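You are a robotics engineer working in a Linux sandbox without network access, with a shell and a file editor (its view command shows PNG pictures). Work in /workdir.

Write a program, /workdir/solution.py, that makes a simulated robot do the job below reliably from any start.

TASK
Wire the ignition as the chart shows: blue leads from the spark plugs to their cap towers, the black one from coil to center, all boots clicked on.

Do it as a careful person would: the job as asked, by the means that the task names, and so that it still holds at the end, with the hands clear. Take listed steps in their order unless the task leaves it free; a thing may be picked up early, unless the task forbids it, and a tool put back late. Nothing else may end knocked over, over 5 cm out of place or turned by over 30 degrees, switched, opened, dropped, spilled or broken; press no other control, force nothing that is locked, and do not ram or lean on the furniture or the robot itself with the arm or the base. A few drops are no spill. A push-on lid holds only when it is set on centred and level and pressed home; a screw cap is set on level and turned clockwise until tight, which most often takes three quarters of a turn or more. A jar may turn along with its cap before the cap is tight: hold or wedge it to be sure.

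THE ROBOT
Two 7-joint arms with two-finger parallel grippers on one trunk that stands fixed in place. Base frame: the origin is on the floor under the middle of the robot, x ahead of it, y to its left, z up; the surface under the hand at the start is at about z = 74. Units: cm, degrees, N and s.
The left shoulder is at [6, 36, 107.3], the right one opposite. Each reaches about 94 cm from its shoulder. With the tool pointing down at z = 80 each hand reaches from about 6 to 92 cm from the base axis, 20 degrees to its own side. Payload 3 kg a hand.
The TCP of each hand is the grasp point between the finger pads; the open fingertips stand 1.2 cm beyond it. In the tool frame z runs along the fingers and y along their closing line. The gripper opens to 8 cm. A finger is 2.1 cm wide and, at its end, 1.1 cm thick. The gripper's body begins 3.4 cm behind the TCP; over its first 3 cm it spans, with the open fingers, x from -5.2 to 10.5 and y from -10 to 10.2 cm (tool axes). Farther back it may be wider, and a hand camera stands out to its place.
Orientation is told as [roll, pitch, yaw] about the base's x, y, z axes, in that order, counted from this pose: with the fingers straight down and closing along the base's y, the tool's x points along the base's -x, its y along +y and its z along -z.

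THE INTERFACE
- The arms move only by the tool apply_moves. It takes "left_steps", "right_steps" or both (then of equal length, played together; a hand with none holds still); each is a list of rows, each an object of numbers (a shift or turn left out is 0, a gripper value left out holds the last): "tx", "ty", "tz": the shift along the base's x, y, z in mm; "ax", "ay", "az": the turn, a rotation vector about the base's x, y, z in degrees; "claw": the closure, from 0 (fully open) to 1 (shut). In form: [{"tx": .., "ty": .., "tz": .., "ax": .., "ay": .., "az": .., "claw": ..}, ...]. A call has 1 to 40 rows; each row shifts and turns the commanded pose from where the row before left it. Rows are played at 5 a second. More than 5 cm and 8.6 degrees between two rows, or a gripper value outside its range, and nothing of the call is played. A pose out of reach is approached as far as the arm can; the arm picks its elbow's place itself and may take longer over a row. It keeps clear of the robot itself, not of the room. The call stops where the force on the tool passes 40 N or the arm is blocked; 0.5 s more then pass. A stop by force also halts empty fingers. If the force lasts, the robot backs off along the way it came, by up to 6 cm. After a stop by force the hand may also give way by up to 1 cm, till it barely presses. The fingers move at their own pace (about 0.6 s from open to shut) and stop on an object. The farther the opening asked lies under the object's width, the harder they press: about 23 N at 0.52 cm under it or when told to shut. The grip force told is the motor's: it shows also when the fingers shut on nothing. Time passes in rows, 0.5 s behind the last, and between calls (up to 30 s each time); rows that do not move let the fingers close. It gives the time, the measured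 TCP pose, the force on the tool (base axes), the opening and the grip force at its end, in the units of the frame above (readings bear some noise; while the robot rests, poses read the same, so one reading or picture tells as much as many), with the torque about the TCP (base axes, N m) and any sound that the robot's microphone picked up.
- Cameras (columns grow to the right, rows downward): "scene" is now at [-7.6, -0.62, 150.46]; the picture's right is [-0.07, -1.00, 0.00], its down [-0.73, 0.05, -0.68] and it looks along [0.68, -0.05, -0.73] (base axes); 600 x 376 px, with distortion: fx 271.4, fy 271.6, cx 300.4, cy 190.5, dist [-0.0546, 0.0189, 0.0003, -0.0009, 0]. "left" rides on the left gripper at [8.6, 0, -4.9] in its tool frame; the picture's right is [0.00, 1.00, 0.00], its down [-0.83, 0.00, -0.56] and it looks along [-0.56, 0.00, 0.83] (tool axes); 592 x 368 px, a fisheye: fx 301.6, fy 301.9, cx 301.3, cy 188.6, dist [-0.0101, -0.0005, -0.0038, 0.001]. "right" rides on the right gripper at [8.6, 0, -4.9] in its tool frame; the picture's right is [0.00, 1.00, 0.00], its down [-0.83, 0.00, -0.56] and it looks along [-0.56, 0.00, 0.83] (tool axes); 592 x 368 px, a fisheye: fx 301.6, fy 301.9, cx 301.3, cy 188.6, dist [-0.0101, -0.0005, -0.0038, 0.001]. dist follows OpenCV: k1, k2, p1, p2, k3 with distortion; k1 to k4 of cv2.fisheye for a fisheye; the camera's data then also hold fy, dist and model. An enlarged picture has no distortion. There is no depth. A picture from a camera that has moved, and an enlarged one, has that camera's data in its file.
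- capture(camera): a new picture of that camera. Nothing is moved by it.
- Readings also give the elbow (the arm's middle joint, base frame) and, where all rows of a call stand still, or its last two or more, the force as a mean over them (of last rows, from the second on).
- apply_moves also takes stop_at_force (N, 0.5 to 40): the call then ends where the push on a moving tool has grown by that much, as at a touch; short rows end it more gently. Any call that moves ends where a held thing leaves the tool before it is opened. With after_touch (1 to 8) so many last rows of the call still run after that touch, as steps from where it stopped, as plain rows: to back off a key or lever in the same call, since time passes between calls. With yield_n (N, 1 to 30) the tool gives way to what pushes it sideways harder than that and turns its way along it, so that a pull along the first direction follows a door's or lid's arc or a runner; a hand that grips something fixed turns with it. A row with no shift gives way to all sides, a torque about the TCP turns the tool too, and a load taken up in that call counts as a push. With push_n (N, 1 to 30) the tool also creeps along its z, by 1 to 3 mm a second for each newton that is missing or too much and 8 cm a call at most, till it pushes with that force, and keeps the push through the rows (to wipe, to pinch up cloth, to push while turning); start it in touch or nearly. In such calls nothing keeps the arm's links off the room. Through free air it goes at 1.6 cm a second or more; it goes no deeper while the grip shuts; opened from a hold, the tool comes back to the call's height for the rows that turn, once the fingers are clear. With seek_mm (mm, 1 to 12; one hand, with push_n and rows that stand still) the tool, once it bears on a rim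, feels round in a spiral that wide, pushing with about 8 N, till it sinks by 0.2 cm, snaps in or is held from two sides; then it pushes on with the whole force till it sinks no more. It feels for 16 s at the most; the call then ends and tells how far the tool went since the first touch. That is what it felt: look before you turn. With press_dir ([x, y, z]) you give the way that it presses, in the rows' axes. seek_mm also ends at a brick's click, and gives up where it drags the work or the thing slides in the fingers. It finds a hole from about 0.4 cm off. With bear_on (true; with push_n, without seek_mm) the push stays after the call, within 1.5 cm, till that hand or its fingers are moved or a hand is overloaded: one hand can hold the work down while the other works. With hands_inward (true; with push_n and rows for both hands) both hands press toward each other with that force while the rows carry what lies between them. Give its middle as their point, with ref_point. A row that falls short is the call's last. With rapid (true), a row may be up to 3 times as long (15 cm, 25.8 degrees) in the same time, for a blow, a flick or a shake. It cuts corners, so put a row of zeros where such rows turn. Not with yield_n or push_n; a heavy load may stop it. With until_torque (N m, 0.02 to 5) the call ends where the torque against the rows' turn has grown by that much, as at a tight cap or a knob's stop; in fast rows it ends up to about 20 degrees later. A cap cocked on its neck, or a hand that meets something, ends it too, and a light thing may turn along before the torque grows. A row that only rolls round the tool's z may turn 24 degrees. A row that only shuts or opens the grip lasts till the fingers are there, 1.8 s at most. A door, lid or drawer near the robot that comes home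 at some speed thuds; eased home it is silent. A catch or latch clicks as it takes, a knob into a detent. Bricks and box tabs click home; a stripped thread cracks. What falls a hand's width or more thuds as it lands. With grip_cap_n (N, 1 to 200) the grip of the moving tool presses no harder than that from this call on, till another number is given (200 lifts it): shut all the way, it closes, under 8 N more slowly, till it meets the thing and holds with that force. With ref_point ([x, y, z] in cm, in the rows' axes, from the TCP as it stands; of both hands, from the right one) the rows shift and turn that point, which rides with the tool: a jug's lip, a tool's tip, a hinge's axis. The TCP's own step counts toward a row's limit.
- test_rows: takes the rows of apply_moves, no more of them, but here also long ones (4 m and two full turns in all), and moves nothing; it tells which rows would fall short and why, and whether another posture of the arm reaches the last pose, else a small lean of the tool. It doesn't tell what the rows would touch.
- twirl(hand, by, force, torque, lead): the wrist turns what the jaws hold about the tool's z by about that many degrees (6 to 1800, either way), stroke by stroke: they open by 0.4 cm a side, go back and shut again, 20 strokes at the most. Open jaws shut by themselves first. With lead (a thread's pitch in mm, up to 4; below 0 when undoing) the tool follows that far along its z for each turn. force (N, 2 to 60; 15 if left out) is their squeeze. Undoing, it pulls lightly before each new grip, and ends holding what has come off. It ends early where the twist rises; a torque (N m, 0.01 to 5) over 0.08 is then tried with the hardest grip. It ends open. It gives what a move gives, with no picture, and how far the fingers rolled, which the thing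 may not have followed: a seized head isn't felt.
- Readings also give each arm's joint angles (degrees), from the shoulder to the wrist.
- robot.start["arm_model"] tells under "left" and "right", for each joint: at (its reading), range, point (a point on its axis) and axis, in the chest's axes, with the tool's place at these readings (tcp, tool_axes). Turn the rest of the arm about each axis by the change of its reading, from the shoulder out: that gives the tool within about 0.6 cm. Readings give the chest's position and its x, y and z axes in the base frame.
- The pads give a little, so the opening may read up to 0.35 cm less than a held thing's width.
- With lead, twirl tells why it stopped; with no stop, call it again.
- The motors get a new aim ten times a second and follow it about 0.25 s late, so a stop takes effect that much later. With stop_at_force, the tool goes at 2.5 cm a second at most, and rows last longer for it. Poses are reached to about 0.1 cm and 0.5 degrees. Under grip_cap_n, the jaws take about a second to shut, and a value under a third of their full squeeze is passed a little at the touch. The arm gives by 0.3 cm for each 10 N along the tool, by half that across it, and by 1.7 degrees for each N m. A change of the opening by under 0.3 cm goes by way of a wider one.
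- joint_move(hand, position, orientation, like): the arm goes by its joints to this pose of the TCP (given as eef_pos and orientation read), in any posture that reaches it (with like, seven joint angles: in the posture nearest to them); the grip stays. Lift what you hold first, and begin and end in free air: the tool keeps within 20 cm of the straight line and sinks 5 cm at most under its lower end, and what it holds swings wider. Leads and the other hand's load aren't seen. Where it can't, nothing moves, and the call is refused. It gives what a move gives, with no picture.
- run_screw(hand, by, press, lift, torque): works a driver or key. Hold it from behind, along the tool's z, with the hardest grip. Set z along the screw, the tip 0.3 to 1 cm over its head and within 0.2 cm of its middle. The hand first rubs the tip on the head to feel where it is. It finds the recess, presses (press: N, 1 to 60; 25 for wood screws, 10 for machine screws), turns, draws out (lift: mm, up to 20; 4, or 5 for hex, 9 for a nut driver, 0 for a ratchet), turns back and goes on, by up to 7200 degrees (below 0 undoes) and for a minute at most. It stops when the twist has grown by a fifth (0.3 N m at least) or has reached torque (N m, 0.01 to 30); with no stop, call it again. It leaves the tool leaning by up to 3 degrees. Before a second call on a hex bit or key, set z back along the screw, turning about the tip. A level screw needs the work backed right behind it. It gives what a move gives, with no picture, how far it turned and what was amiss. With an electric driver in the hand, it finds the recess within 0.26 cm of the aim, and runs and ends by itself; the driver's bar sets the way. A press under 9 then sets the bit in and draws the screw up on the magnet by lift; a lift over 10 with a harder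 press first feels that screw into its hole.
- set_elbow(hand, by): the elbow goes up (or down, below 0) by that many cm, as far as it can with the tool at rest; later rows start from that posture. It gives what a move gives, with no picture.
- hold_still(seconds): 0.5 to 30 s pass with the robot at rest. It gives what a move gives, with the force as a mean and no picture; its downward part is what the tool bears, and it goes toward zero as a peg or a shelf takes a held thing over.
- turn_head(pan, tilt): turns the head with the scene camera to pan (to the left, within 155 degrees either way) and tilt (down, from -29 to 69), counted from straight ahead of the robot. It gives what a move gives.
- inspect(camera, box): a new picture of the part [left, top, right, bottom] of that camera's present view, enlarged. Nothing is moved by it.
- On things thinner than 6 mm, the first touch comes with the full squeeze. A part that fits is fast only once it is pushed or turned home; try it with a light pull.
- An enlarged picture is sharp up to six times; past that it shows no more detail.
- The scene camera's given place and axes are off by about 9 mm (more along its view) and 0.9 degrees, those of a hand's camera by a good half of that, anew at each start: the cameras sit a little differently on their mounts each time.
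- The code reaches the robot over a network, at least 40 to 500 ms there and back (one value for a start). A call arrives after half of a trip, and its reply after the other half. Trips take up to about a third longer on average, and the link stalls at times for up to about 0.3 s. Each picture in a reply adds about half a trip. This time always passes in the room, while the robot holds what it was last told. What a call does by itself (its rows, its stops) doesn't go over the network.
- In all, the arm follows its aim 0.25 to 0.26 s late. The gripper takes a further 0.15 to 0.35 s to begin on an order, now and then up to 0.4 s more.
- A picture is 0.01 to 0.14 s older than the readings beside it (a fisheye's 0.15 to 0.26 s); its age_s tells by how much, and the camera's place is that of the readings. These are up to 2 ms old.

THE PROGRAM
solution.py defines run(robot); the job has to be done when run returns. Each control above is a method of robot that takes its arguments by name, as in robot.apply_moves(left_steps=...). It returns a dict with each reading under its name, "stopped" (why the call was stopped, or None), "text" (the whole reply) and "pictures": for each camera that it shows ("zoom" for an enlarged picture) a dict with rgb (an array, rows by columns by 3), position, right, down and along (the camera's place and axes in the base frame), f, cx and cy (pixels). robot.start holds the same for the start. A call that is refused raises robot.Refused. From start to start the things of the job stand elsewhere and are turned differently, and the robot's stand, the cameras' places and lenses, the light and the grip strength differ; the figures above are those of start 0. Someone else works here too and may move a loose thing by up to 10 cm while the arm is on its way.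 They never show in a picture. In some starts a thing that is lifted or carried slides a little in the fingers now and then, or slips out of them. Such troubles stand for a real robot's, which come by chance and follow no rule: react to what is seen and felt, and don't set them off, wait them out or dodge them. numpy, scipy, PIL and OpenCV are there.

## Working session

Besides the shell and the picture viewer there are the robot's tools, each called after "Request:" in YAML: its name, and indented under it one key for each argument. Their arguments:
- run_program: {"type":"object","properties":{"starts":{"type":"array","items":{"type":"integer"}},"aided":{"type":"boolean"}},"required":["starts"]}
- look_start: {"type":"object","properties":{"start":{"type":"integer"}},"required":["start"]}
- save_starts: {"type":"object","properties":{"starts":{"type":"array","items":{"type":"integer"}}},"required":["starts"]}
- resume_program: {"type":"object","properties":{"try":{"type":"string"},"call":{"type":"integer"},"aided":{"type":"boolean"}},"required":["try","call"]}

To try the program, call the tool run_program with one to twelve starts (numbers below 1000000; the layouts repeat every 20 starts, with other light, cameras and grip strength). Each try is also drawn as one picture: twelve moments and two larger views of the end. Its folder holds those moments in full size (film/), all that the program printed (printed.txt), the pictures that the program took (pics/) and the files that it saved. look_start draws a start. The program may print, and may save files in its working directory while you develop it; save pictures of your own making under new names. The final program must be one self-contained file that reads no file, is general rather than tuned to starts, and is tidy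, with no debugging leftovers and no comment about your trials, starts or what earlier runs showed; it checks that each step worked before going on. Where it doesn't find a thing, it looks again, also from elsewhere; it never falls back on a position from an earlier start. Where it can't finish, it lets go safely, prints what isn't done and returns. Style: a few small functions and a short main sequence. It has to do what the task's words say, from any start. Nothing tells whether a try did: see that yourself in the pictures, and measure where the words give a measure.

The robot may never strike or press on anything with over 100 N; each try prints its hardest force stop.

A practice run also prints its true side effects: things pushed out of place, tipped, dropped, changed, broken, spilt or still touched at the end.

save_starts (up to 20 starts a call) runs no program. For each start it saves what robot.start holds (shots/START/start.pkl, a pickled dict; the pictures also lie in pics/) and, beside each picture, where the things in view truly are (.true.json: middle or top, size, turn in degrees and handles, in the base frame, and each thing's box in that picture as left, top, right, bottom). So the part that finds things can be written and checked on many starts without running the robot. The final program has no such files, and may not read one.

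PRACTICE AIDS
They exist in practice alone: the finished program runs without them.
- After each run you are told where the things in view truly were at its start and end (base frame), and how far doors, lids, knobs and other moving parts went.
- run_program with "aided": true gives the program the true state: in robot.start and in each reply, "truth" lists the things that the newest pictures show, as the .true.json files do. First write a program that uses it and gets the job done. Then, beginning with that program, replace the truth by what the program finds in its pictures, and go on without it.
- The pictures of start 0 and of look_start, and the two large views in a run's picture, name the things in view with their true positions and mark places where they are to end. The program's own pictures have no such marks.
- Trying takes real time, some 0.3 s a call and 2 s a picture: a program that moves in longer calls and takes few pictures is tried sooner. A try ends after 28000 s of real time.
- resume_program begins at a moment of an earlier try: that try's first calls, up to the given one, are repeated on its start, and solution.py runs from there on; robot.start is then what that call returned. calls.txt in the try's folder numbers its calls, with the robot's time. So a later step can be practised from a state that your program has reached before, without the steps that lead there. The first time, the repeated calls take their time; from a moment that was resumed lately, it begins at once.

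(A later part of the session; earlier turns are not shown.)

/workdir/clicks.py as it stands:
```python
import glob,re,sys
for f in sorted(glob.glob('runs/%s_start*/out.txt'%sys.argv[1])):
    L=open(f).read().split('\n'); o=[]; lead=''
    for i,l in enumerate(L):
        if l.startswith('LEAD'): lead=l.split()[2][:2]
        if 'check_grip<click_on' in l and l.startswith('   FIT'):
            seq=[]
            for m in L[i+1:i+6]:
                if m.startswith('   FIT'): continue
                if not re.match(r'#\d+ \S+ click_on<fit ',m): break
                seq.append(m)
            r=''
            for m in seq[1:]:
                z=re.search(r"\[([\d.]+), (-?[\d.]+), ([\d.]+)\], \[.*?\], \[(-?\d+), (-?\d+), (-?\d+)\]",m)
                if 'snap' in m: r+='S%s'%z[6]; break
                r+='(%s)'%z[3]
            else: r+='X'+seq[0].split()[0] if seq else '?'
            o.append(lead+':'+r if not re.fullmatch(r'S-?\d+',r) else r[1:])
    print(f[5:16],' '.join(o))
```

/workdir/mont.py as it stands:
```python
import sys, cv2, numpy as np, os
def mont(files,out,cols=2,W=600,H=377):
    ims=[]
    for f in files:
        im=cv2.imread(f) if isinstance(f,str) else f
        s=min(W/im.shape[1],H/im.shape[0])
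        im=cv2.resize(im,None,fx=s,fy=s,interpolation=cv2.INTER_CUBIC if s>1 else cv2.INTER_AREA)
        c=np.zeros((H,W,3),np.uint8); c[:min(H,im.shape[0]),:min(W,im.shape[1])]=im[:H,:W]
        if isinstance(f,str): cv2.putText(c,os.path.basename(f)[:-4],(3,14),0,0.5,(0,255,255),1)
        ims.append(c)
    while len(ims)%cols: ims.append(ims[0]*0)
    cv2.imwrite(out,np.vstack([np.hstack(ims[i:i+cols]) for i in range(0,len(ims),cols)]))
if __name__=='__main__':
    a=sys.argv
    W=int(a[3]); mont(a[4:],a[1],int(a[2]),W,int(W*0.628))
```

```bash
cd /workdir && cat -n main.py | sed -n 380,760p
```

```text
   380	        zoom = self.robot.inspect(camera=camera, box=np.int32(box).ravel().tolist())['pictures']['zoom']
   381	        return View(zoom, camera, axes_of(whole), self.mounts[camera])
   382	
   383	    def views(self, point, half):
   384	        """Views of a place, as many as are asked for: from the head, then from each hand."""
   385	        yield self.look('scene', point, half)
   386	        for hand, side in SIDE.items():
   387	            self.move({hand: [Pose([50, 16 * side, 108], turn(0, bearing([point[0] - 41, 113 - point[2]]) - 58))]})
   388	            view = self.look(hand, point, half)
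   389	            self.park(hand)
   390	            yield view
   391	
   392	    def find(self, name, point, half, reader):
   393	        for view in self.views(point, half):
   394	            found = reader(view)
   395	            if found is not None:
   396	                return found
   397	        raise Trouble(f'no {name} is to be seen')
   398	
   399	
   400	# The job
   401	
   402	def survey(cell):
   403	    """Finds the board, then measures it and the cameras' mounts from close by. Returns the views taken."""
   404	    board = cell.find('ignition board', WORK_AREA, 32, spot_board)
   405	    middle = board * [-6.5, -2, -2]
   406	    views = [cell.look('scene', middle, 16)]
   407	    for hand, side in SIDE.items():
   408	        for place, yaw, pitch in (([-7.5, -1, 14], 0, 0), ([-9.5, -1, 8], 0, -25),
   409	                                  ([-5.5, -1 - 3 * side, 10], -60 * side, 0), ([-5.5, -1 + 3 * side, 10], 45 * side, 0)):
   410	            cell.release(hand, OPEN)
   411	            cell.move({hand: [board * Pose(place, turn(yaw, pitch))]})
   412	            views.append(cell.look(hand, middle, 16))
   413	            if len(views) == 2:
   414	                board = spot_board(views[-1]) or board
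   415	        cell.park(hand)
   416	    for parts, reach in ((PARTS, 3), (PARTS, 1), (TIPS, .5), (TIPS, .25)):
   417	        board, misfit = adjust(views, board, cell.mounts, parts, reach)
   418	    if misfit > 2:
   419	        raise Trouble('the views of the board do not agree')
   420	    cell.board = board
   421	    return views
   422	
   423	
   424	def terminal(board, side, tip, yaw):
   425	    return End(HAND[side], board * Pose(tip + SEATED, turn(yaw)))
   426	
   427	
   428	def blue_lead(board, plug, tower, yaw):
   429	    """Its second boot waits beside the cap, then goes high over the plug and round the outside of the towers."""
   430	    side, tip = np.sign(yaw), ROW[plug]
   431	    leaving = np.clip(bearing((20 * Y if side > 0 else -9.5 * Y) - tip), -28, 28)
   432	    outward = np.array([8, 10 * side - tip[1], 0])
   433	    waiting, *route = [board * Pose(tip + shift, turn(135 * side)) for shift in
   434	                       ([19, -19 * side, 15.6], [7, -3 * side, 24.5], outward + np.sqrt(25.5 ** 2 - outward @ outward) * Z)]
   435	    return Lead(f'lead {plug + 1}', 'blue', terminal(board, side, tip, leaving), terminal(board, -side, RING[tower], yaw), waiting, route)
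   436	
   437	
   438	def plan(cell, views):
   439	    """The leads in the order of fitting: far towers first, each cable round the side of the cap that its tower is on."""
   440	    board = cell.board
   441	    plugs = cell.find('wiring chart', board * (20 * X), 20, lambda view: read_chart(view, board))
   442	    marked = np.argmin([sum(view.share('orange', board * (.52 * tip - 3 * Z)) for view in views) for tip in RING])
   443	    leads = [blue_lead(board, plugs[tower - marked], tower, yaw)
   444	             for tower, yaw in ((2, 105), (3, -80), (1, 105), (4, -105), (0, 105), (5, -105))]
   445	    return leads + [Lead('coil lead', 'black', terminal(board, 1, CENTRE, -110), terminal(board, -1, COIL, 180),
   446	                         board * Pose([0, -25, 10.5], turn(110)), [board * Pose(COIL + [-3, 0, 15.6], turn(145))])]
   447	
   448	
   449	def seize(cell, hand, boot, grip):
   450	    """Closes in on a boot, looks at it once more and shuts the hand on it. grip(boot) is the hand's pose for that."""
   451	    cell.move({hand: [grip(boot) * Pose(4 * Z)]})
   452	    view = cell.look(hand, boot.at, 7)
   453	    boot = view.boot([boot], 2) or view.boot([boot + share * (view.eye - boot.at) for share in (-.3, -.15, .15, .3, .4)], 3)
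   454	    if boot is None:
   455	        raise Trouble('the boot is not where it was')
   456	    cell.move({hand: [grip(boot) * Pose(2.8 * Z)]})
   457	    cell.move({hand: [grip(boot)]}, 1, stop_at_force=10)
   458	    cell.grips[hand] = boot.inv() * cell.pose(hand)
   459	    cell.play({hand: [{'claw': SHUT}, {}]})
   460	
   461	
   462	def by_barrel(boot):
   463	    return boot * GRASP
   464	
   465	
   466	def by_sleeve(boot):
   467	    return Pose(boot * (2.2 * X), turn(boot.yaw())).raised(TABLE + 1.4)
   468	
   469	
   470	def by_sleeve_reversed(boot):
   471	    return by_sleeve(boot) * Pose(turned=turn(180))
   472	
   473	
   474	def fits_in(cell, hand, pose):
   475	    """Whether the hand can come down to that pose: upright, within its wrist's range, clear of the board and the chart."""
   476	    yaw, *lean = wrist(hand, pose.turned)
   477	    tops = np.vstack([cloud + 1.7 * Z for cloud, _ in BOARD] + [np.linspace([15, -30, 0], [15, 30, 0])])
   478	    x, y, z = (pose.inv() * (cell.board * tops)).T
   479	    return np.linalg.norm(lean) < 25 and abs(yaw - MID_YAW * SIDE[hand]) < 150 and not ((abs(x + 2.6) < 8.2) & (abs(y) < 10.3) & (z > 3)).any()
   480	
   481	
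   482	def beside_board(cell, point):
   483	    x, y, _ = cell.board.inv() * point
   484	    return -28 < x < 14 and abs(y) < 60 and (abs(y) > 20.5 or x < -21.5)
   485	
   486	
   487	def times_in(noted, point):
   488	    return sum(np.linalg.norm(point - other) < 2 for other in noted)
   489	
   490	
   491	def choose_boot(cell, colour, noted):
   492	    """Where to try next: first a boot that has just come to lie there, then the outermost, last one that was tried before."""
   493	    views = [cell.look('scene', cell.board * [-7, 32 * side, -13], 28) for side in HAND]
   494	    places = [p for view in views for p in view.blobs(colour, .55, TABLE + 2) if beside_board(cell, p)]
   495	    if not places:
   496	        raise Trouble(f'no loose {colour} boot is to be seen')
   497	    noted.extend(places * (not noted))
   498	    middle = cell.board.at[1]
   499	    place = min(places, key=lambda p: (times_in(noted, p), p[1] < middle, p[0] / 10 - abs(p[1] - middle)))
   500	    noted.extend([place] * 2)
   501	    return place
   502	
   503	
   504	def pick(cell, colour, noted):
   505	    """Takes a lead off the table by one boot."""
   506	    place = choose_boot(cell, colour, noted)
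   507	    hand = HAND[np.sign(place[1] - cell.board.at[1])]
   508	    cell.release(hand, AJAR)
   509	    cell.move({hand: [Pose(place + [0, 0, 24]), Pose(place + [0, 0, 13])]})
   510	    guesses = [Pose(place + up * Z, turn(yaw, 0, roll)) for roll, up in ((0, 1), (90, -1), (-90, -1)) for yaw in range(0, 360, 15)]
   511	    boot = cell.look(hand, place, 7).boot(guesses, 3, colour)
   512	    if boot is None:
   513	        raise Trouble(f'what lies there is no {colour} boot')
   514	    grip = next((grip for grip in (by_barrel, by_sleeve, by_sleeve_reversed) if fits_in(cell, hand, grip(boot))), None)
   515	    if grip is None:
   516	        raise Trouble('there is no room to take that boot')
   517	    cell.move({hand: [grip(boot).raised(TABLE + 15)]})
   518	    seize(cell, hand, boot, grip)
   519	    cell.draw_up(hand)
   520	
   521	
   522	def aside(cell, hand, ahead, height):
   523	    """A pose over the open table, beyond the parked leads."""
   524	    return Pose([ahead, cell.board.at[1] + 42 * SIDE[hand], TABLE + height])
   525	
   526	
   527	def pick_cable(cell, colour, noted):
   528	    """Takes a lead by its cable, near the place that was tried last. Returns the hand that holds it."""
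   529	    options, last = [], noted[-1] if noted else WORK_AREA
   530	    for hand, side in SIDE.items():
   531	        middle = aside(cell, hand, 62, 0) * (-6 * side * Y)
   532	        cell.move({hand: [aside(cell, hand, 52, 31)]})
   533	        options += [(hand, pose) for pose in cell.look(hand, middle, 26).cables(colour, middle)
   534	                    if beside_board(cell, pose.at) and fits_in(cell, hand, pose)]
   535	        cell.park(hand)
   536	    if not options:
   537	        raise Trouble(f'no {colour} cable lies in the open')
   538	    hand, pose = min(options, key=lambda o: (times_in(noted, o[1].at), np.linalg.norm(o[1].at - last), abs(o[1].yaw())))
   539	    noted.append(pose.at)
   540	    cell.release(hand, WIDE)
   541	    cell.move({hand: [pose + 24 * Z, pose + 6 * Z]})
   542	    cell.move({hand: [pose]}, 1, stop_at_force=10)
   543	    cell.play({hand: [{'claw': SHUT}, {}]})
   544	    if not .2 < cell.now[hand + '_grip_width'] < 1.5:
   545	        raise Trouble('the hand missed the cable')
   546	    cell.draw_up(hand)
   547	    over_pegs = [Pose([cell.board.at[0] + 6, pose.at[1], TABLE + height], pose.turned) for height in (20, 37)]
   548	    cell.move({hand: [within_reach(hand, pose) for pose in over_pegs]}, 1, stop_at_force=15)
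   549	    return hand
   550	
   551	
   552	def lay_out(cell, colour, noted):
   553	    """Lays a lead down on the open table, where its boots are easy to get at."""
   554	    if len(cell.grips) == 2:
   555	        hang(cell, colour)
   556	    hand, = cell.grips or [pick_cable(cell, colour, noted)]
   557	    high = within_reach(hand, Pose(cell.pose(hand).at, cell.upright(hand)).raised(TABLE + 48))
   558	    cell.move({hand: [high, aside(cell, hand, 58, 37), aside(cell, hand, 79, 5)]}, 1, stop_at_force=15)
   559	    cell.park(hand)
   560	
   561	
   562	def unplug(cell, lead):
   563	    """Takes hold of the fitted boot of a lead whose other end did not go on."""
   564	    hand, seat = lead.first
   565	    if cell.grips:
   566	        cell.lift()
   567	        cell.carry({lead.second.hand: [lead.waiting]})
   568	    cell.release(hand, AJAR)
   569	    cell.move({hand: [by_barrel(seat).raised(TABLE + 25)]})
   570	    seize(cell, hand, seat, by_barrel)
   571	    cell.half_fitted = False
   572	    cell.move({hand: [cell.pose(hand) + 3 * Z]}, 1)
   573	
   574	
   575	def spread(cell, aside, height):
   576	    """Holds the lead between both hands, its boots facing each other."""
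   577	    cell.move({hand: [Pose([60, cell.board.at[1] + aside + 13 * side, height], turn(-90 * side - cell.skew(hand)[2])) * GRASP]
   578	               for hand, side in SIDE.items()}, 2.5)
   579	
   580	
   581	def hang(cell, colour):
   582	    """Lifts the lead till it hangs from one hand, its free boot's top towards the other. Returns that boot's likely pose."""
   583	    if len(cell.grips) == 2:
   584	        cell.lift()
   585	        spread(cell, 0, TABLE + 51)
   586	        cell.release(max(SIDE, key=cell.flaw), OPEN)
   587	        cell.park_empty()
   588	    hand, = cell.grips
   589	    side, boot, top = SIDE[hand], cell.boot(hand), TABLE + LENGTH[colour]
   590	    near, middle = boot * (5 * X), boot * (17 * X)
   591	    middle[1] += np.clip(cell.board.at[1] + 36 * side - middle[1], -8, 8)
   592	    lift = [within_reach(hand, Pose([*place[:2], height], cell.upright(hand)))
   593	            for place, height in ((near, TABLE + 20), (middle, top + 3), (middle, top + 11)) if height > boot.at[2] + 2]
   594	    yaw = cell.skew(hand)[0] - 90 * side
   595	    held = within_reach(hand, Pose([58, cell.board.at[1] + 29 * side, top + 25], turn(yaw)) * Pose(-6 * X))
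   596	    cell.move({hand: lift + [cell.holding(hand, held)]}, 2.5)
   597	    return Pose(held * [11.7, 0, 7 - LENGTH[colour]], turn(90 * side, -94))
   598	
   599	
   600	def untwist(cell, hand, colour, expected):
   601	    """Turns the hanging lead till the top of its free boot faces the empty hand. Returns that boot's pose."""
   602	    holder, = cell.grips
   603	    guesses = [expected * Pose(nearer * Z, turn(roll=roll)) for nearer in (-5, 0, 4) for roll in range(-120, 121, 20)]
   604	    for _ in range(4):
   605	        boot = cell.look(hand, expected.at, 12).boot(guesses, 9, colour)
   606	        if boot is None:
   607	            raise Trouble('the free boot is not to be seen')
   608	        twist = (expected.turned.inv() * boot.turned).as_rotvec(degrees=True)[0]
   609	        if abs(twist) < 15:
   610	            return boot
   611	        cell.move({holder: [within_reach(holder, Pose(expected.at, turn(-twist)) * Pose(-boot.at) * cell.pose(holder))]}, 1)
   612	    raise Trouble('the free boot hangs twisted')
   613	
   614	
   615	def catch(cell, colour):
   616	    """Hangs the lead, takes its free boot with the other hand and brings both boots upright."""
   617	    expected = hang(cell, colour)
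   618	    side, = (SIDE[holder] for holder in cell.grips)
   619	    hand = HAND[-side]
   620	    cell.release(hand, WIDE)
   621	    cell.move({hand: [Pose([62, cell.board.at[1] - 7 * side, 108], turn(110 * side)), by_barrel(expected) * Pose(10 * Z)]})
   622	    boot = untwist(cell, hand, colour, expected)
   623	    seize(cell, hand, boot, by_barrel)
   624	    spread(cell, 10 * side, TABLE + 28.6)
   625	    for hand in sorted(SIDE, key=cell.flaw, reverse=True):
   626	        check_grip(cell, hand)
   627	
   628	
   629	def check_grip(cell, hand):
   630	    """Looks whether the boot has slid in the fingers, and allows for that."""
   631	    boot = cell.boot(hand)
   632	    view = cell.look(hand, boot.at, 5)
   633	    seen = view.boot([boot], 2, stiffness=.04) or view.boot([boot * Pose(turned=turn(0, a)) for a in range(-60, 61, 10)], 2)
   634	    if seen and max(np.divide(seen.gap(boot), (.3, 8))) > 1:
   635	        cell.grips[hand] = seen.inv() * cell.pose(hand)
   636	    if cell.flaw(hand) > 1:
   637	        raise Trouble(f'the {hand} hand needs a better grip')
   638	
   639	
   640	def click_on(cell, end):
   641	    """Pushes the held boot on till it clicks, feeling for the terminal if it bears on its rim."""
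   642	    hand, seat = end
   643	    for _ in range(3):
   644	        cell.carry({hand: [seat + 4.75 * Z]})
   645	        check_grip(cell, hand)
   646	        cell.carry({hand: [seat + 2.25 * Z]}, 1.5)
   647	        cell.play({hand: [{'tz': -4}] * 9}, stop_at_force=20)
   648	        if not cell.heard('snap'):
   649	            cell.play({hand: [{}] * 5}, push_n=20, seek_mm=8, press_dir=[0, 0, -1])
   650	        if cell.heard('snap'):
   651	            return cell.release(hand, AJAR)
   652	        cell.move({hand: [cell.pose(hand) + 2 * Z]}, 1)
   653	    raise Trouble('the boot does not click on')
   654	
   655	
   656	def fit(cell, lead):
   657	    """Clicks on the first boot while the other hand waits beside the cap, then the second."""
   658	    (first, near), (second, far) = lead.first, lead.second
   659	    cell.carry({first: [near.raised(TABLE + 25), near + 4.75 * Z], second: [lead.waiting + 3 * Z, lead.waiting]}, 3)
   660	    click_on(cell, lead.first)
   661	    cell.half_fitted = True
   662	    cell.park(first)
   663	    cell.carry({second: [within_reach(second, pose) for pose in lead.route + [far * Pose([3, 0, 10.75])]] + [far + 4.75 * Z]})
   664	    click_on(cell, lead.second)
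   665	    cell.half_fitted = False
   666	
   667	
   668	def wire(cell, lead):
   669	    """Fits one lead. After a slip or a miss it goes on from what the hands still hold; when stuck it lays the lead out."""
   670	    noted, stuck = [], 0
   671	    for _ in range(20):
   672	        held = len(cell.grips)
   673	        try:
   674	            cell.park_empty()
   675	            if cell.half_fitted:
   676	                unplug(cell, lead)
   677	            elif stuck == 3:
   678	                lay_out(cell, lead.colour, noted)
   679	            if not cell.grips:
   680	                pick(cell, lead.colour, noted)
   681	            catch(cell, lead.colour)
   682	            return fit(cell, lead)
   683	        except Trouble as trouble:
   684	            print(f'{lead.name}: {trouble}')
   685	            stuck = stuck % 3 + 1 if len(cell.grips) == held else 0
   686	    if cell.grips and not cell.half_fitted:
   687	        lay_out(cell, lead.colour, noted)
   688	    raise Trouble(f'{lead.name} cannot be fitted')
   689	
   690	
   691	def unseen(cell, leads):
   692	    """The leads of which a boot is not to be seen on its terminal from any side."""
   693	    ends = [(lead, end) for lead in leads for end in (lead.first, lead.second)]
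   694	    for view in cell.views(cell.board * [-6.5, -2, -2], 16):
   695	        ends = [(lead, end) for lead, end in ends if view.share(lead.colour, end.seat.at) < .5]
   696	        if not ends:
   697	            break
   698	    return sorted({lead.name for lead, _ in ends})
   699	
   700	
   701	def run(robot):
   702	    cell, undone = Cell(robot), ['all leads']
   703	    try:
   704	        cell.park_empty()
   705	        leads = plan(cell, survey(cell))
   706	        undone = [lead.name for lead in leads]
   707	        for lead in leads:
   708	            wire(cell, lead)
   709	            undone.remove(lead.name)
   710	        cell.park_empty()
   711	        undone = unseen(cell, leads)
   712	    except Trouble as trouble:
   713	        print('Stopped:', trouble)
   714	        for hand in SIDE:
   715	            with suppress(Trouble):
   716	                cell.park(hand)
   717	    print('Not done: ' + ', '.join(undone) if undone else 'All seven leads are clicked on.')
```

```bash
cd /workdir && cat wrap.py; cat sh.sh; cat t19.py; cat t20.py; cat dev2.py
```

```text
# ---- dev wrapper ----
import builtins, sys, json, time, traceback
np.set_printoptions(precision=2, suppress=True, linewidth=250)
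def log(*a): open('out.txt', 'a').write(' '.join(str(v) for v in a) + '\n')
def print(*a):
    log('PRINT', *a)
    if str(a[0]).startswith(('All', 'Not')): builtins.print(*a)
def callers():
    f, n = sys._getframe(2), []
    while f and f.f_code.co_name not in ('run', 'run0', 'wire'):
        if f.f_code.co_name not in ('do', 'play', 'move', 'carry', 'call', '_do', '_look', '_boot'): n.append(f.f_code.co_name)
        f = f.f_back
    return '<'.join(n)
class Proxy:
    def __init__(s, robot): s.robot, s.start, s.Refused, s.n, s.last = robot, robot.start, robot.Refused, 0, None
    def __getattr__(s, name):
        def call(**kw):
            s.n += 1
            s.last = r = getattr(s.robot, name)(**kw)
            if 'left_eef_pos' in r and name != 'hold_still':
                extra = [l[:200] for l in r['text'].split('\n') if not l.startswith(('left_', 'right_', 'chest', 'head', 'time', 'left joints', 'right joints', 'stops so far')) and 'as was asked' not in l]
                hs = [h for h in SIDE if h + '_steps' in kw or kw.get('hand') == h]
                log('#%d' % s.n, r['time'], callers(), *[(h[0], r[h + '_eef_pos'], [round(a) for a in r[h + '_orientation']], [round(a) for a in r[h + '_ft_force']], r[h + '_grip_width'], round(r[h + '_grip_force'])) for h in hs], *extra)
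            return r
        return call
G = {}
look0, boot0, refine0, adjust0, wire0, run0 = Cell.look, View.boot, View.refine, adjust, wire, run
def _look(s, camera, point, half):
    v = look0(s, camera, point, half); v.truth = s.robot.last.get('truth', []); v.n = s.robot.n; v.cell = s
    json.dump(dict(camera=camera, frame=v.frame.tolist(), mount=list(s.mounts[camera]), point=list(point), who=callers(), truth=v.truth,
                   hand=None if camera == 'scene' else [s.now[camera + '_eef_pos'], s.now[camera + '_orientation'], s.now[camera + '_grip_width']]), open('look_%03d.json' % v.n, 'w'), default=float)
    return v
def _refine(s, *a):
    r = refine0(s, *a); G['fits'].append(r); return r
def _boot(s, guesses, *a, **k):
    G['fits'] = []; t = time.time(); r = boot0(s, guesses, *a, **k)
    score, b = max(G['fits'], key=lambda m: m[0], default=(0, guesses[0])); g = guesses[len(guesses) // 2]
    d = g.inv() * b; msg = ''
    tr = [t for t in s.truth if 'boot' in t['name'] and np.linalg.norm(t['centre'] - b.at) < 3]
    if tr:
        tr = min(tr, key=lambda t: np.linalg.norm(t['centre'] - b.at)); msg = 'ERR %s true yaw %s tilt %s' % (np.array([.6, 0, -.9]) - b.inv() * np.array(tr['centre']), tr.get('yaw'), tr.get('tilt'))
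    log('   FIT', s.n, callers(), s.camera, 'score %.2f' % score, b.at, b.turned.as_euler('xyz', degrees=True).round(), *(('vs guess', d.at, d.turned.as_rotvec(degrees=True).round(1)) if len(guesses) < 40 else ()), msg, '%.1fs' % (time.time() - t))
    im = s.rgb[..., ::-1].copy()
    for c, _ in BOOT: cv2.polylines(im, [cv2.convexHull(np.int32(s.project(b * c) * 16))], True, (0, 255, 0), 1, cv2.LINE_AA, 4)
    cv2.putText(im, '%d %s %.2f' % (s.n, callers().split('<')[0], score), (5, 30), 0, 1, (0, 255, 255), 2)
    cv2.imwrite('fit_%03d.jpg' % s.n, im)
    return r
def adjust(views, board, mounts, parts, reach):
    b, m = adjust0(views, board, mounts, parts, reach); log('   BOARD', b.at - [69.5, -5, 87.25], '%.2f misfit %.2f' % (b.yaw(), m), *mounts.values()); return b, m
def wire(cell, lead):
    log('LEAD', lead.name, lead.first.seat.at, lead.second.seat.at); G['lead'] = lead.name; return wire0(cell, lead)
cables0 = View.cables
def _cables(s, colour, middle):
    ps = list(cables0(s, colour, middle)); im = s.rgb[..., ::-1].copy()
    for p in ps:
        ok = beside_board(s.cell, p.at) and fits_in(s.cell, s.camera, p)
        cv2.line(im, *[tuple(np.int32(s.project(p * (k * Y))).tolist()) for k in (0, 1)], (0, 255, 0) if ok else (0, 0, 255), 2)
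    cv2.imwrite('cab_%03d.jpg' % s.n, im); log('   CABLES', s.n, s.camera, len(ps)); return ps
View.cables = _cables
Cell.look, View.boot, View.refine = _look, _boot, _refine
def run(robot):
    G['seed'] = int(abs(sum(robot.start['left_eef_pos'])) * 100)
    try: run0(Proxy(robot))
    except Exception: log(traceback.format_exc()); builtins.print('CRASH')
#!/bin/bash
awk -v a=$3 -v b=$4 '/^#/{n=substr($1,2)+0} n>=a && n<=b' runs/$1_start$2/out.txt | grep -v -E "^#[0-9]+ [0-9.]+ (release|park)" | sed -e "s/[(),']//g" | cut -c1-${5:-260}
from dev2 import *
import re,sys
f=lambda t:np.array(t.split(),float)
def logged(L,n):
    m=re.search(r'FIT %d (\S+) .*?score (\S+) \[(.*?)\] \[(.*?)\] vs guess \[(.*?)\] \[(.*?)\]'%n,L)
    b=Pose(f(m[3]),turn(*f(m[4])[::-1])); return b,b*Pose(f(m[5]),Rot.from_rotvec(f(m[6]),degrees=True)).inv(),float(m[2])
def build(r):
    L=open(r+'/out.txt').read(); coil=int(re.search(r'#(\d+)',L.split('LEAD coil')[1])[1]) if 'LEAD coil' in L else 1e9
    num=lambda f:int(''.join(c for c in f.split('/')[-1] if c.isdigit()))
    out=[];prev=None
    for j,z in zip(sorted(glob.glob(r+'/look_*.json'),key=num),sorted(glob.glob(r+'/pics/*_zoom.png'),key=num)):
        e=json.load(open(j)); e['n']=num(j); e['z']=z[:-4]
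        if e['who'].startswith('seize<catch') and prev['who'].startswith('untwist'):
            b1,exp,s1=logged(L,prev['n']); b2,g,s2=logged(L,e['n'])
            tr=[t for t in e['truth'] if 'boot' in t['name'] and np.linalg.norm(t['centre']-b2.at)<5]
            out.append(dict(r=r,n=e['n'],black=e['n']>coil,a=prev,b=e,b1=b1,b2=b2,exp=exp,tr=tr[0] if tr else None))
        prev=e
    return out
def view(e): return View(pic(e['z']),e['camera'],np.array(e['frame']),np.array(e['mount']))
if __name__=='__main__':
    D=[d for r in sorted(glob.glob('runs/02[012]_start*')) for d in build(r)]
    for d in D:
        for k in 'ab': d[k].pop('truth')
    pickle.dump(D,open('pairs.pkl','wb')); print(len(D),sum(d['black'] for d in D),sum(d['tr'] is not None for d in D))
from t19 import *
D=pickle.load(open('pairs.pkl','rb'))
C=np.array([.6,0,-.9])
def err(d,b):
    t=d['tr']; return np.r_[C-b.inv()*np.array(t['centre']), np.degrees(np.arccos(b.turned.apply(Z)[2]))-t['tilt']]
def cross(va,vb,pa,pb):
    ra,rb=pa-va.eye,pb-vb.eye
    k=np.linalg.lstsq(np.c_[ra,-rb],vb.eye-va.eye,rcond=None)[0]
    return vb.eye+k[1]*rb
if __name__=='__main__':
    E0=[];E1=[]
    for d in D:
        va,vb=view(d['a']),view(d['b']); P=np.array([0,0,-.9])
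        p=cross(va,vb,d['b1']*P,d['b2']*P); b=d['b2']+(p-d['b2']*P)
        if d['tr']: E0.append(err(d,d['b2'])); E1.append(err(d,b))
        if d['black']: print(d['r'][5:],d['n'],d['exp'].inv()*(d['b2']*P)-P,d['exp'].inv()*p-P)
    for E in E0,E1: print(np.percentile(E,[2,10,50,90,98],axis=0))
import json,glob,time,numpy as np,cv2,pickle
from main import *
from mont import mont
np.set_printoptions(precision=2,suppress=True,linewidth=200)
def pic(f):
    c=json.load(open(f+'.json')); c['rgb']=cv2.imread(f+'.png')[...,::-1].copy(); c['position']=np.array(c['position']); return c
def draw(v,shape,pose,im=None,col=(0,255,0)):
    im=v.rgb[...,::-1].copy() if im is None else im
    for c,_ in shape: cv2.polylines(im,[cv2.convexHull(np.int32(v.project(pose*c)*16))],True,col,1,cv2.LINE_AA,4)
    return im
def sview(f):
    p=pic(f); return View(p,'scene',axes_of(p),np.zeros(6))
RUNS=sorted(glob.glob('runs/01[01]_start*'))
TB=Pose([69.5,-5,87.25])
def looks(r,who=''):
    num=lambda f:int(''.join(c for c in f.split('/')[-1] if c.isdigit()))
    for f,z in zip(sorted(glob.glob(r+'/look_*.json'),key=num),sorted(glob.glob(r+'/pics/*_zoom.png'),key=num)):
        e=json.load(open(f)); n=num(f)
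        if who not in e['who']: continue
        v=View(pic(z[:-4]),e['camera'],np.array(e['frame']),np.array(e['mount'])); v.n=int(n); v.e=e; v.point=np.array(e['point'])
        if e['hand']: v.hand=Pose(e['hand'][0],turn(*e['hand'][1][::-1]))
        yield v
```

```bash
cd /workdir && ./sh.sh 022 23 335 445 300
```

```text
#336 656.0 seize<catch l [58.12 -25.35 105.45] [-178 -80 88] [0 -1 0] 5.63 0
   FIT 339 seize<catch left score 0.57 [ 58.1  -28.82 106.37] [-61. -86. -29.] vs guess [ 0.28  0.01 -0.03] [0.6 4.3 3.1]  2.9s
#340 662.2 seize<catch l [58.07 -26.44 105.97] [-146 -84 56] [0 1 -1] 5.63 0
#341 664.1 seize<catch l [58.15 -29.25 106.4] [-146 -84 56] [0 0 0] 5.63 0
#342 666.4 seize<catch l [58.14 -29.25 106.41] [-146 -84 56] [-1 0 0] 1.78 40
#343 670.0 spread<catch l [59.97 -2.0 102.22] [0 -7 -90] [-1 1 0] 1.78 40 r [59.99 -28.08 102.15] [0 -7 90] [0 0 0] 1.73 40
   FIT 346 check_grip<catch right score 0.51 [ 59.9  -28.12 102.64] [-0. -1. 89.] vs guess [0.07 0.09 0.02] [-0.4 -1.3 -0.7]  5.8s
   FIT 349 check_grip<catch left score 0.57 [ 59.93  -1.44 103.1 ] [  1.   6. -90.] vs guess [-0.5  -0.02  0.5 ] [ 0.9  6.2 -0.6]  5.1s
#350 685.3 fit l [55.88 7.0 86.79] [0 -13 28] [-1 0 0] 1.78 40 r [74.33 -12.08 97.14] [0 -6 135] [0 0 0] 1.73 39
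#351 686.4 click_on<fit l [55.96 6.81 86.73] [0 -13 29] [0 -1 0] 1.78 40
   FIT 354 check_grip<click_on<fit left score 0.57 [55.55  6.53 87.56] [ 0. -1. 26.] vs guess [ 0.15  0.02 -0.04] [-0.7 -1.2 -2.5]  9.2s
#355 692.8 click_on<fit l [55.83 6.84 84.23] [0 -13 28] [-1 -1 -1] 1.77 40
#356 695.3 click_on<fit l [55.88 6.68 82.24] [0 -13 28] [1 1 0] 1.77 40
#357 701.6 click_on<fit l [55.87 6.7 82.23] [-1 -13 28] [0 0 1] 1.77 40 the left tool went since the first touch: [-0.01 0.02 -0.01] stopped in row 5 left hand: it sank and bears again or is held from two sides; the commanded pose is now the measured one
#358 703.0 click_on<fit l [55.92 6.65 84.23] [-1 -13 28] [0 -1 -1] 1.77 40
#359 704.2 click_on<fit l [55.85 6.86 86.79] [0 -13 29] [0 0 0] 1.77 40
   FIT 362 check_grip<click_on<fit left score 0.58 [55.45  6.56 87.59] [ 1. -1. 26.] vs guess [ 0.15 -0.01 -0.08] [-0.1 -1.2 -2.6]  8.6s
#363 710.0 click_on<fit l [55.89 6.82 84.3] [0 -13 29] [0 -1 1] 1.77 41
#364 712.5 click_on<fit l [55.88 6.68 82.21] [0 -13 28] [1 0 0] 1.77 40
#365 718.4 click_on<fit l [55.87 6.7 82.2] [-1 -13 29] [0 0 1] 1.77 40 the left tool went since the first touch: [-0.01 0.02 -0.01] stopped in row 5 left hand: it sank and bears again or is held from two sides; the commanded pose is now the measured one
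#366 719.8 click_on<fit l [55.96 6.68 84.23] [-1 -13 29] [0 0 -1] 1.77 39
#367 721.2 click_on<fit l [55.84 6.77 86.75] [0 -13 29] [-1 0 0] 1.77 40
   FIT 370 check_grip<click_on<fit left score 0.57 [55.46  6.51 87.5 ] [ 0. -1. 28.] vs guess [ 0.19  0.02 -0.12] [-0.7 -1.1 -0.7]  7.7s
#371 727.1 click_on<fit l [55.99 6.89 84.27] [0 -13 29] [-1 0 1] 1.77 40
#372 729.7 click_on<fit l [55.88 6.67 82.27] [0 -13 29] [1 0 1] 1.77 40
#373 737.1 click_on<fit l [55.9 6.7 82.21] [0 -12 28] [0 0 0] 1.77 40 the left tool went since the first touch: [0.04 0.01 -0.06] stopped in row 5 left hand: it sank and bears again or is held from two sides; the commanded pose is now the measured one
#374 738.5 click_on<fit l [56.03 6.64 84.24] [0 -12 29] [0 -1 0] 1.77 40
PRINT lead 1: the boot does not click on
#377 743.1 lift<hang<catch l [55.86 6.7 96.98] [0 -12 29] [-1 1 0] 1.77 40 r [74.36 -12.18 97.06] [0 -7 135] [0 1 0] 1.73 40
#378 747.7 spread<hang<catch l [60.12 8.18 124.51] [0 -7 -89] [1 0 1] 1.7 40 r [59.93 -18.01 124.61] [0 -7 90] [1 0 -1] 1.73 40
#384 758.9 hang<catch r [57.95 -39.82 133.6] [0 -7 90] [0 1 0] 1.73 40
#386 766.6 catch l [57.99 -18.9 104.12] [-179 -79 89] [0 0 0] 5.62 0
   FIT 389 untwist<catch left score 0.59 [ 57.65 -31.23 107.98] [-82. -74. -10.] vs guess [ 1.77 -0.32 -3.05] [-1.2  6.6 16.2]  6.0s
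#390 776.3 seize<catch l [57.58 -27.74 107.7] [-105 -73 14] [-1 1 0] 5.62 0
   FIT 393 seize<catch left score 0.53 [ 58.07 -30.24 107.64] [-66. -70. -31.] vs guess [-0.26  0.48  0.98] [-4.6  7.3  1.6]  6.6s
PRINT lead 1: row 1 steps farther than a row can; nothing moved
#399 791.7 hang<catch r [58.1 -39.95 133.52] [0 -7 90] [0 0 1] 1.73 40
#401 799.0 catch l [57.94 -18.86 104.18] [180 -79 90] [0 0 0] 5.62 0
   FIT 404 untwist<catch left score 0.59 [ 57.82 -31.33 107.86] [-81. -72. -10.] vs guess [ 1.65 -0.16 -3.14] [-0.6  7.  17.3]  10.0s
#405 808.8 seize<catch l [57.76 -27.89 107.66] [-103 -72 13] [0 1 0] 5.62 0
   FIT 408 seize<catch left score 0.54 [ 58.2  -30.19 107.25] [-74. -71. -24.] vs guess [-0.53  0.53  1.12] [-5.7  4.4  0.2]  4.9s
#409 814.0 seize<catch l [58.33 -27.96 107.06] [-95 -72 -2] [0 -1 0] 5.62 0
#410 816.0 seize<catch l [58.22 -30.64 107.2] [-95 -72 -1] [1 0 0] 5.62 0
#411 817.9 seize<catch l [58.21 -30.64 107.21] [-95 -72 -1] [0 1 0] 1.75 40
#412 822.3 spread<catch l [60.0 -2.24 102.17] [0 -7 -90] [0 1 0] 1.75 40 r [59.97 -28.15 101.89] [0 -7 90] [0 0 -1] 1.73 40
   FIT 415 check_grip<catch right score 0.54 [ 59.89 -28.03 102.36] [-0.  1. 91.] vs guess [0.22 0.08 0.  ] [-0.5  1.5  0.7]  9.9s
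   FIT 418 check_grip<catch left score 0.53 [ 59.95  -1.83 102.97] [  0.   4. -87.] vs guess [-0.4   0.02  0.35] [0.9 3.6 3.3]  3.8s
#419 838.4 fit l [55.82 6.99 87.18] [1 -10 25] [0 0 0] 1.76 40 r [74.39 -12.24 97.27] [0 -7 135] [0 0 1] 1.73 40
#420 839.5 click_on<fit l [55.73 6.66 86.81] [1 -10 24] [1 0 0] 1.76 40
   FIT 423 check_grip<click_on<fit left score 0.52 [55.41  6.45 87.57] [ 1. -3. 27.] vs guess [ 0.07  0.01 -0.  ] [-0.  -2.8 -1.5]  4.9s
#424 845.4 click_on<fit l [55.73 6.52 84.32] [0 -11 24] [0 0 0] 1.76 40
#425 847.9 click_on<fit l [55.84 6.62 82.31] [0 -11 24] [0 -1 -1] 1.76 40
#426 855.8 click_on<fit l [55.87 6.62 82.28] [1 -10 24] [1 -1 0] 1.76 40 the left tool went since the first touch: [0.03 0.01 -0.03] stopped in row 5 left hand: it sank and bears again or is held from two sides; the commanded pose is now the measured one
#427 857.2 click_on<fit l [55.96 6.6 84.24] [1 -10 24] [0 0 0] 1.72 40
#428 858.4 click_on<fit l [55.63 6.7 86.93] [1 -11 24] [0 0 0] 1.72 40
   FIT 431 check_grip<click_on<fit left score 0.53 [55.28  6.47 87.68] [ 1. -3. 27.] vs guess [ 0.05  0.01 -0.02] [-0.  -3.3 -1. ]  3.1s
#432 865.0 click_on<fit l [55.69 6.7 84.47] [1 -11 24] [0 0 0] 1.72 40
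#433 867.5 click_on<fit l [55.84 6.62 82.35] [1 -11 25] [0 0 0] 1.72 40
#434 873.4 click_on<fit l [55.83 6.64 82.33] [0 -11 24] [1 -1 0] 1.72 40 the left tool went since the first touch: [-0.01 0.02 -0.02] stopped in row 5 left hand: it sank and bears again or is held from two sides; the commanded pose is now the measured one
#435 874.8 click_on<fit l [55.86 6.61 84.35] [0 -11 24] [1 0 0] 1.72 40
#436 876.0 click_on<fit l [55.73 6.71 86.81] [1 -11 24] [0 0 -1] 1.72 40
   FIT 439 check_grip<click_on<fit left score 0.53 [55.42  6.51 87.53] [ 1. -2. 26.] vs guess [ 0.09  0.01 -0.05] [ 0.  -2.4 -1.7]  8.6s
#440 883.2 click_on<fit l [55.75 6.72 84.53] [0 -11 25] [1 0 0] 1.72 40
#441 885.9 click_on<fit l [55.83 6.62 82.3] [1 -11 25] [1 1 0] 1.72 40
#442 893.4 click_on<fit l [55.87 6.63 82.27] [1 -9 25] [0 0 0] 1.72 40 the left tool went since the first touch: [0.04 0.01 -0.03] stopped in row 5 left hand: it sank and bears again or is held from two sides; the commanded pose is now the measured one
#443 894.8 click_on<fit l [55.94 6.57 84.27] [1 -10 25] [0 0 1] 1.72 40
PRINT lead 1: the boot does not click on
```

```bash
cd /workdir && python3 -c "
from mont import mont
r='runs/022_start23/'
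mont([r+'fit_%d.jpg'%n for n in (339,349,354,362,389,393,418,423)],'m.jpg',4,480,400)"; ./sh.sh 022 23 444 520 260; python3 clicks.py 022 | head -60
```

```text
#446 899.5 lift<hang<catch l [55.92 6.64 97.02] [1 -9 25] [0 0 0] 1.72 40 r [74.4 -12.25 97.26] [0 -7 135] [0 0 0] 1.73 40
#447 903.3 spread<hang<catch l [59.98 7.97 124.48] [0 -7 -94] [0 0 0] 1.72 40 r [60.19 -18.03 124.45] [0 -7 90] [1 0 0] 1.73 40
#453 914.9 hang<catch r [57.91 -39.77 133.65] [0 -7 90] [0 1 -1] 1.73 40
#455 922.6 catch l [57.96 -18.93 104.08] [179 -79 91] [1 1 0] 5.59 0
   FIT 458 untwist<catch left score 0.60 [ 57.58 -30.55 107.72] [-90. -72.  -2.] vs guess [ 1.56 -0.4  -2.35] [-1.   4.3 18.2]  8.7s
#459 933.6 seize<catch l [57.53 -26.89 107.12] [-111 -70 20] [0 0 0] 5.59 0
   FIT 462 seize<catch left score 0.53 [ 57.9  -30.17 107.53] [-97. -73.   4.] vs guess [-0.09  0.36  0.39] [-1.8 -1.6 -1.7]  2.3s
#463 938.5 seize<catch l [57.9 -28.02 107.16] [-119 -71 27] [0 0 1] 5.59 0
#464 940.4 seize<catch l [57.88 -30.62 107.55] [-117 -71 25] [0 1 -1] 5.59 0
#465 942.2 seize<catch l [57.88 -30.61 107.58] [-117 -71 25] [0 0 0] 1.76 41
#466 945.8 spread<catch l [60.04 -1.97 102.06] [0 -7 -90] [0 1 0] 1.76 40 r [59.91 -28.02 102.27] [0 -7 90] [-1 0 0] 1.73 40
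   FIT 469 check_grip<catch right score 0.54 [ 59.83 -27.98 102.75] [-0.  2. 90.] vs guess [0.15 0.08 0.01] [-0.6  2.3  0.2]  3.2s
   FIT 472 check_grip<catch left score 0.57 [ 59.99  -1.42 103.09] [  1.   5. -89.] vs guess [-0.58 -0.05  0.6 ] [1.3 5.4 0.7]  4.2s
#473 961.1 fit l [55.96 6.87 86.62] [0 -12 27] [0 1 0] 1.76 40 r [74.38 -12.51 97.12] [0 -7 135] [0 1 0] 1.73 40
#474 962.1 click_on<fit l [56.03 6.72 86.67] [0 -12 28] [0 0 0] 1.76 40
   FIT 477 check_grip<click_on<fit left score 0.61 [55.54  6.42 87.62] [ 1.  0. 28.] vs guess [ 0.1  -0.   -0.04] [-0.4  0.2 -0.3]  2.9s
#478 968.2 click_on<fit l [55.96 6.69 84.24] [1 -12 27] [1 0 1] 1.76 40
#479 970.9 click_on<fit l [56.04 6.74 81.8] [0 -12 27] [0 0 0] 1.76 39 heard: snap
#484 983.0 fit r [65.1 -2.6 92.32] [0 -7 105] [0 0 0] 1.73 40
#485 984.0 click_on<fit r [64.99 -2.41 92.31] [0 -7 105] [-1 -1 1] 1.73 40
   FIT 488 check_grip<click_on<fit right score 0.53 [64.89 -2.31 92.72] [ -0.   3. 105.] vs guess [ 0.23  0.07 -0.06] [-0.3  3.3  0.1]  3.8s
#489 990.6 click_on<fit r [65.12 -2.42 89.76] [0 -7 105] [0 -1 0] 1.73 40
#490 993.2 click_on<fit r [65.14 -2.36 87.58] [0 -7 105] [1 0 -1] 1.73 40 heard: snap
LEAD lead 4 [55.43 -7.36 82.92] [65.1  -7.53 88.02]
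#502 1009.0 pick r [47.62 -34.23 88.87] [0 0 0] [0 0 0] 2.73 0
   FIT 505 pick right score 0.64 [ 46.86 -33.81  77.2 ] [-0. -1. -1.]  9.9s
#506 1022.3 pick r [46.88 -33.78 89.04] [-1 -7 0] [0 0 0] 2.73 0
#507 1023.8 seize<pick r [46.29 -33.69 80.61] [0 -8 0] [0 0 2] 2.73 0
   FIT 510 seize<pick right score 0.65 [ 46.88 -33.8   77.15] [-0.  1. -0.] vs guess [ 0.02  0.   -0.05] [0.2 1.2 0.1]  2.5s
#511 1029.5 seize<pick r [46.53 -33.81 79.36] [0 -7 0] [0 0 1] 2.73 0
#512 1031.4 seize<pick r [46.89 -33.85 76.88] [0 -6 0] [0 0 1] 2.73 0
#513 1033.0 seize<pick r [46.86 -33.85 76.88] [0 -6 0] [1 0 1] 1.69 40
#514 1035.0 draw_up<pick r [46.98 -33.75 79.92] [0 -6 0] [0 0 -1] 1.69 40
#515 1042.3 hang<catch r [58.08 -40.14 133.59] [0 -7 90] [1 1 -1] 1.69 40
#517 1050.1 catch l [58.03 -18.96 104.06] [-180 -79 90] [0 0 0] 5.63 0
   FIT 520 untwist<catch left score 0.52 [ 58.32 -28.82 105.32] [175. -86.  95.] vs guess [-0.72  0.33 -0.46] [-0.  -0.3 -0.4]  7.2s
022_start22 2 0 3 0 1 1 1 2 2 0 0 2 le:(90.2)(90.06)(92.07)X#529 le:(90.2)(90.06)(92.07)(94.09)X#529 le:(90.04)(89.99)(91.99)X#537 le:(90.04)(89.99)(91.99)(93.93)X#537 le:(90.06)(90.11)(92.07)X#545 le:(90.06)(90.11)(92.07)X#545 le:(89.3)(89.27)(91.18)(93.87)X#583 le:(89.28)(89.09)(91.1)(93.72)X#591 le:(89.29)(89.1)(91.08)X#599 le:(89.81)(89.56)(91.57)(94.15)X#637 le:(90.31)(89.68)(91.67)(94.12)X#645 le:(89.8)(89.7)(91.66)X#653
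022_start23 1 1 2 15 1 0 2 0 1:(82.24)(82.23)(84.23)(86.79)X#355 1:(82.21)(82.2)(84.23)(86.75)X#363 1:(82.27)(82.21)(84.24)X#371 1:(82.31)(82.28)(84.24)(86.93)X#424 1:(82.35)(82.33)(84.35)(86.81)X#432 1:(82.3)(82.27)(84.27)X#440 0 -1 1 0 le:? le:? le:(89.17)S0 0
022_start24 1 2 1 17 1 17 2:(83.2)S0 0 2 3 1 2 le:(89.09)(89.06)(91.12)(93.71)X#480 le:(89.04)S1 3
022_start25 1 16 0 15 2 2 0 19 2 1 1 -1 le:? le:? le:(88.55)S0 3
022_start26 1 0 0 2 1 0 1 0 0 1 3 -1 -1 1
022_start27 1 1 1 16 0 2 0 16 1 0 -1 16 14 3
022_start28 3 1 1 1 2 1 1 16 2 0 2 1 15 2
022_start29 2 2 0 3 0 2 0 1 0 0 1 1 le:(89.85)(89.26)(91.34)(93.77)X#479 le:(89.29)(89.13)(91.17)(93.82)X#487 le:(89.22)(89.21)(91.11)X#495 le:(90.03)(89.51)(91.51)X#533 le:(90.03)(89.51)(91.51)(94.07)X#533 le:(90.01)(89.98)(91.88)X#541 le:(90.01)(89.98)(91.88)(94.08)X#541 le:(90.0)(89.58)(91.5)X#549 le:(90.0)(89.58)(91.5)X#549 le:(90.82)(89.17)(91.09)(93.99)X#587 0 0
022_start30 1 1 1 0 1 0 1 18 1 0 2 1 2 1
022_start31 0 1 1 1 0 1 2 -1 1 1 0 2 2 3
```

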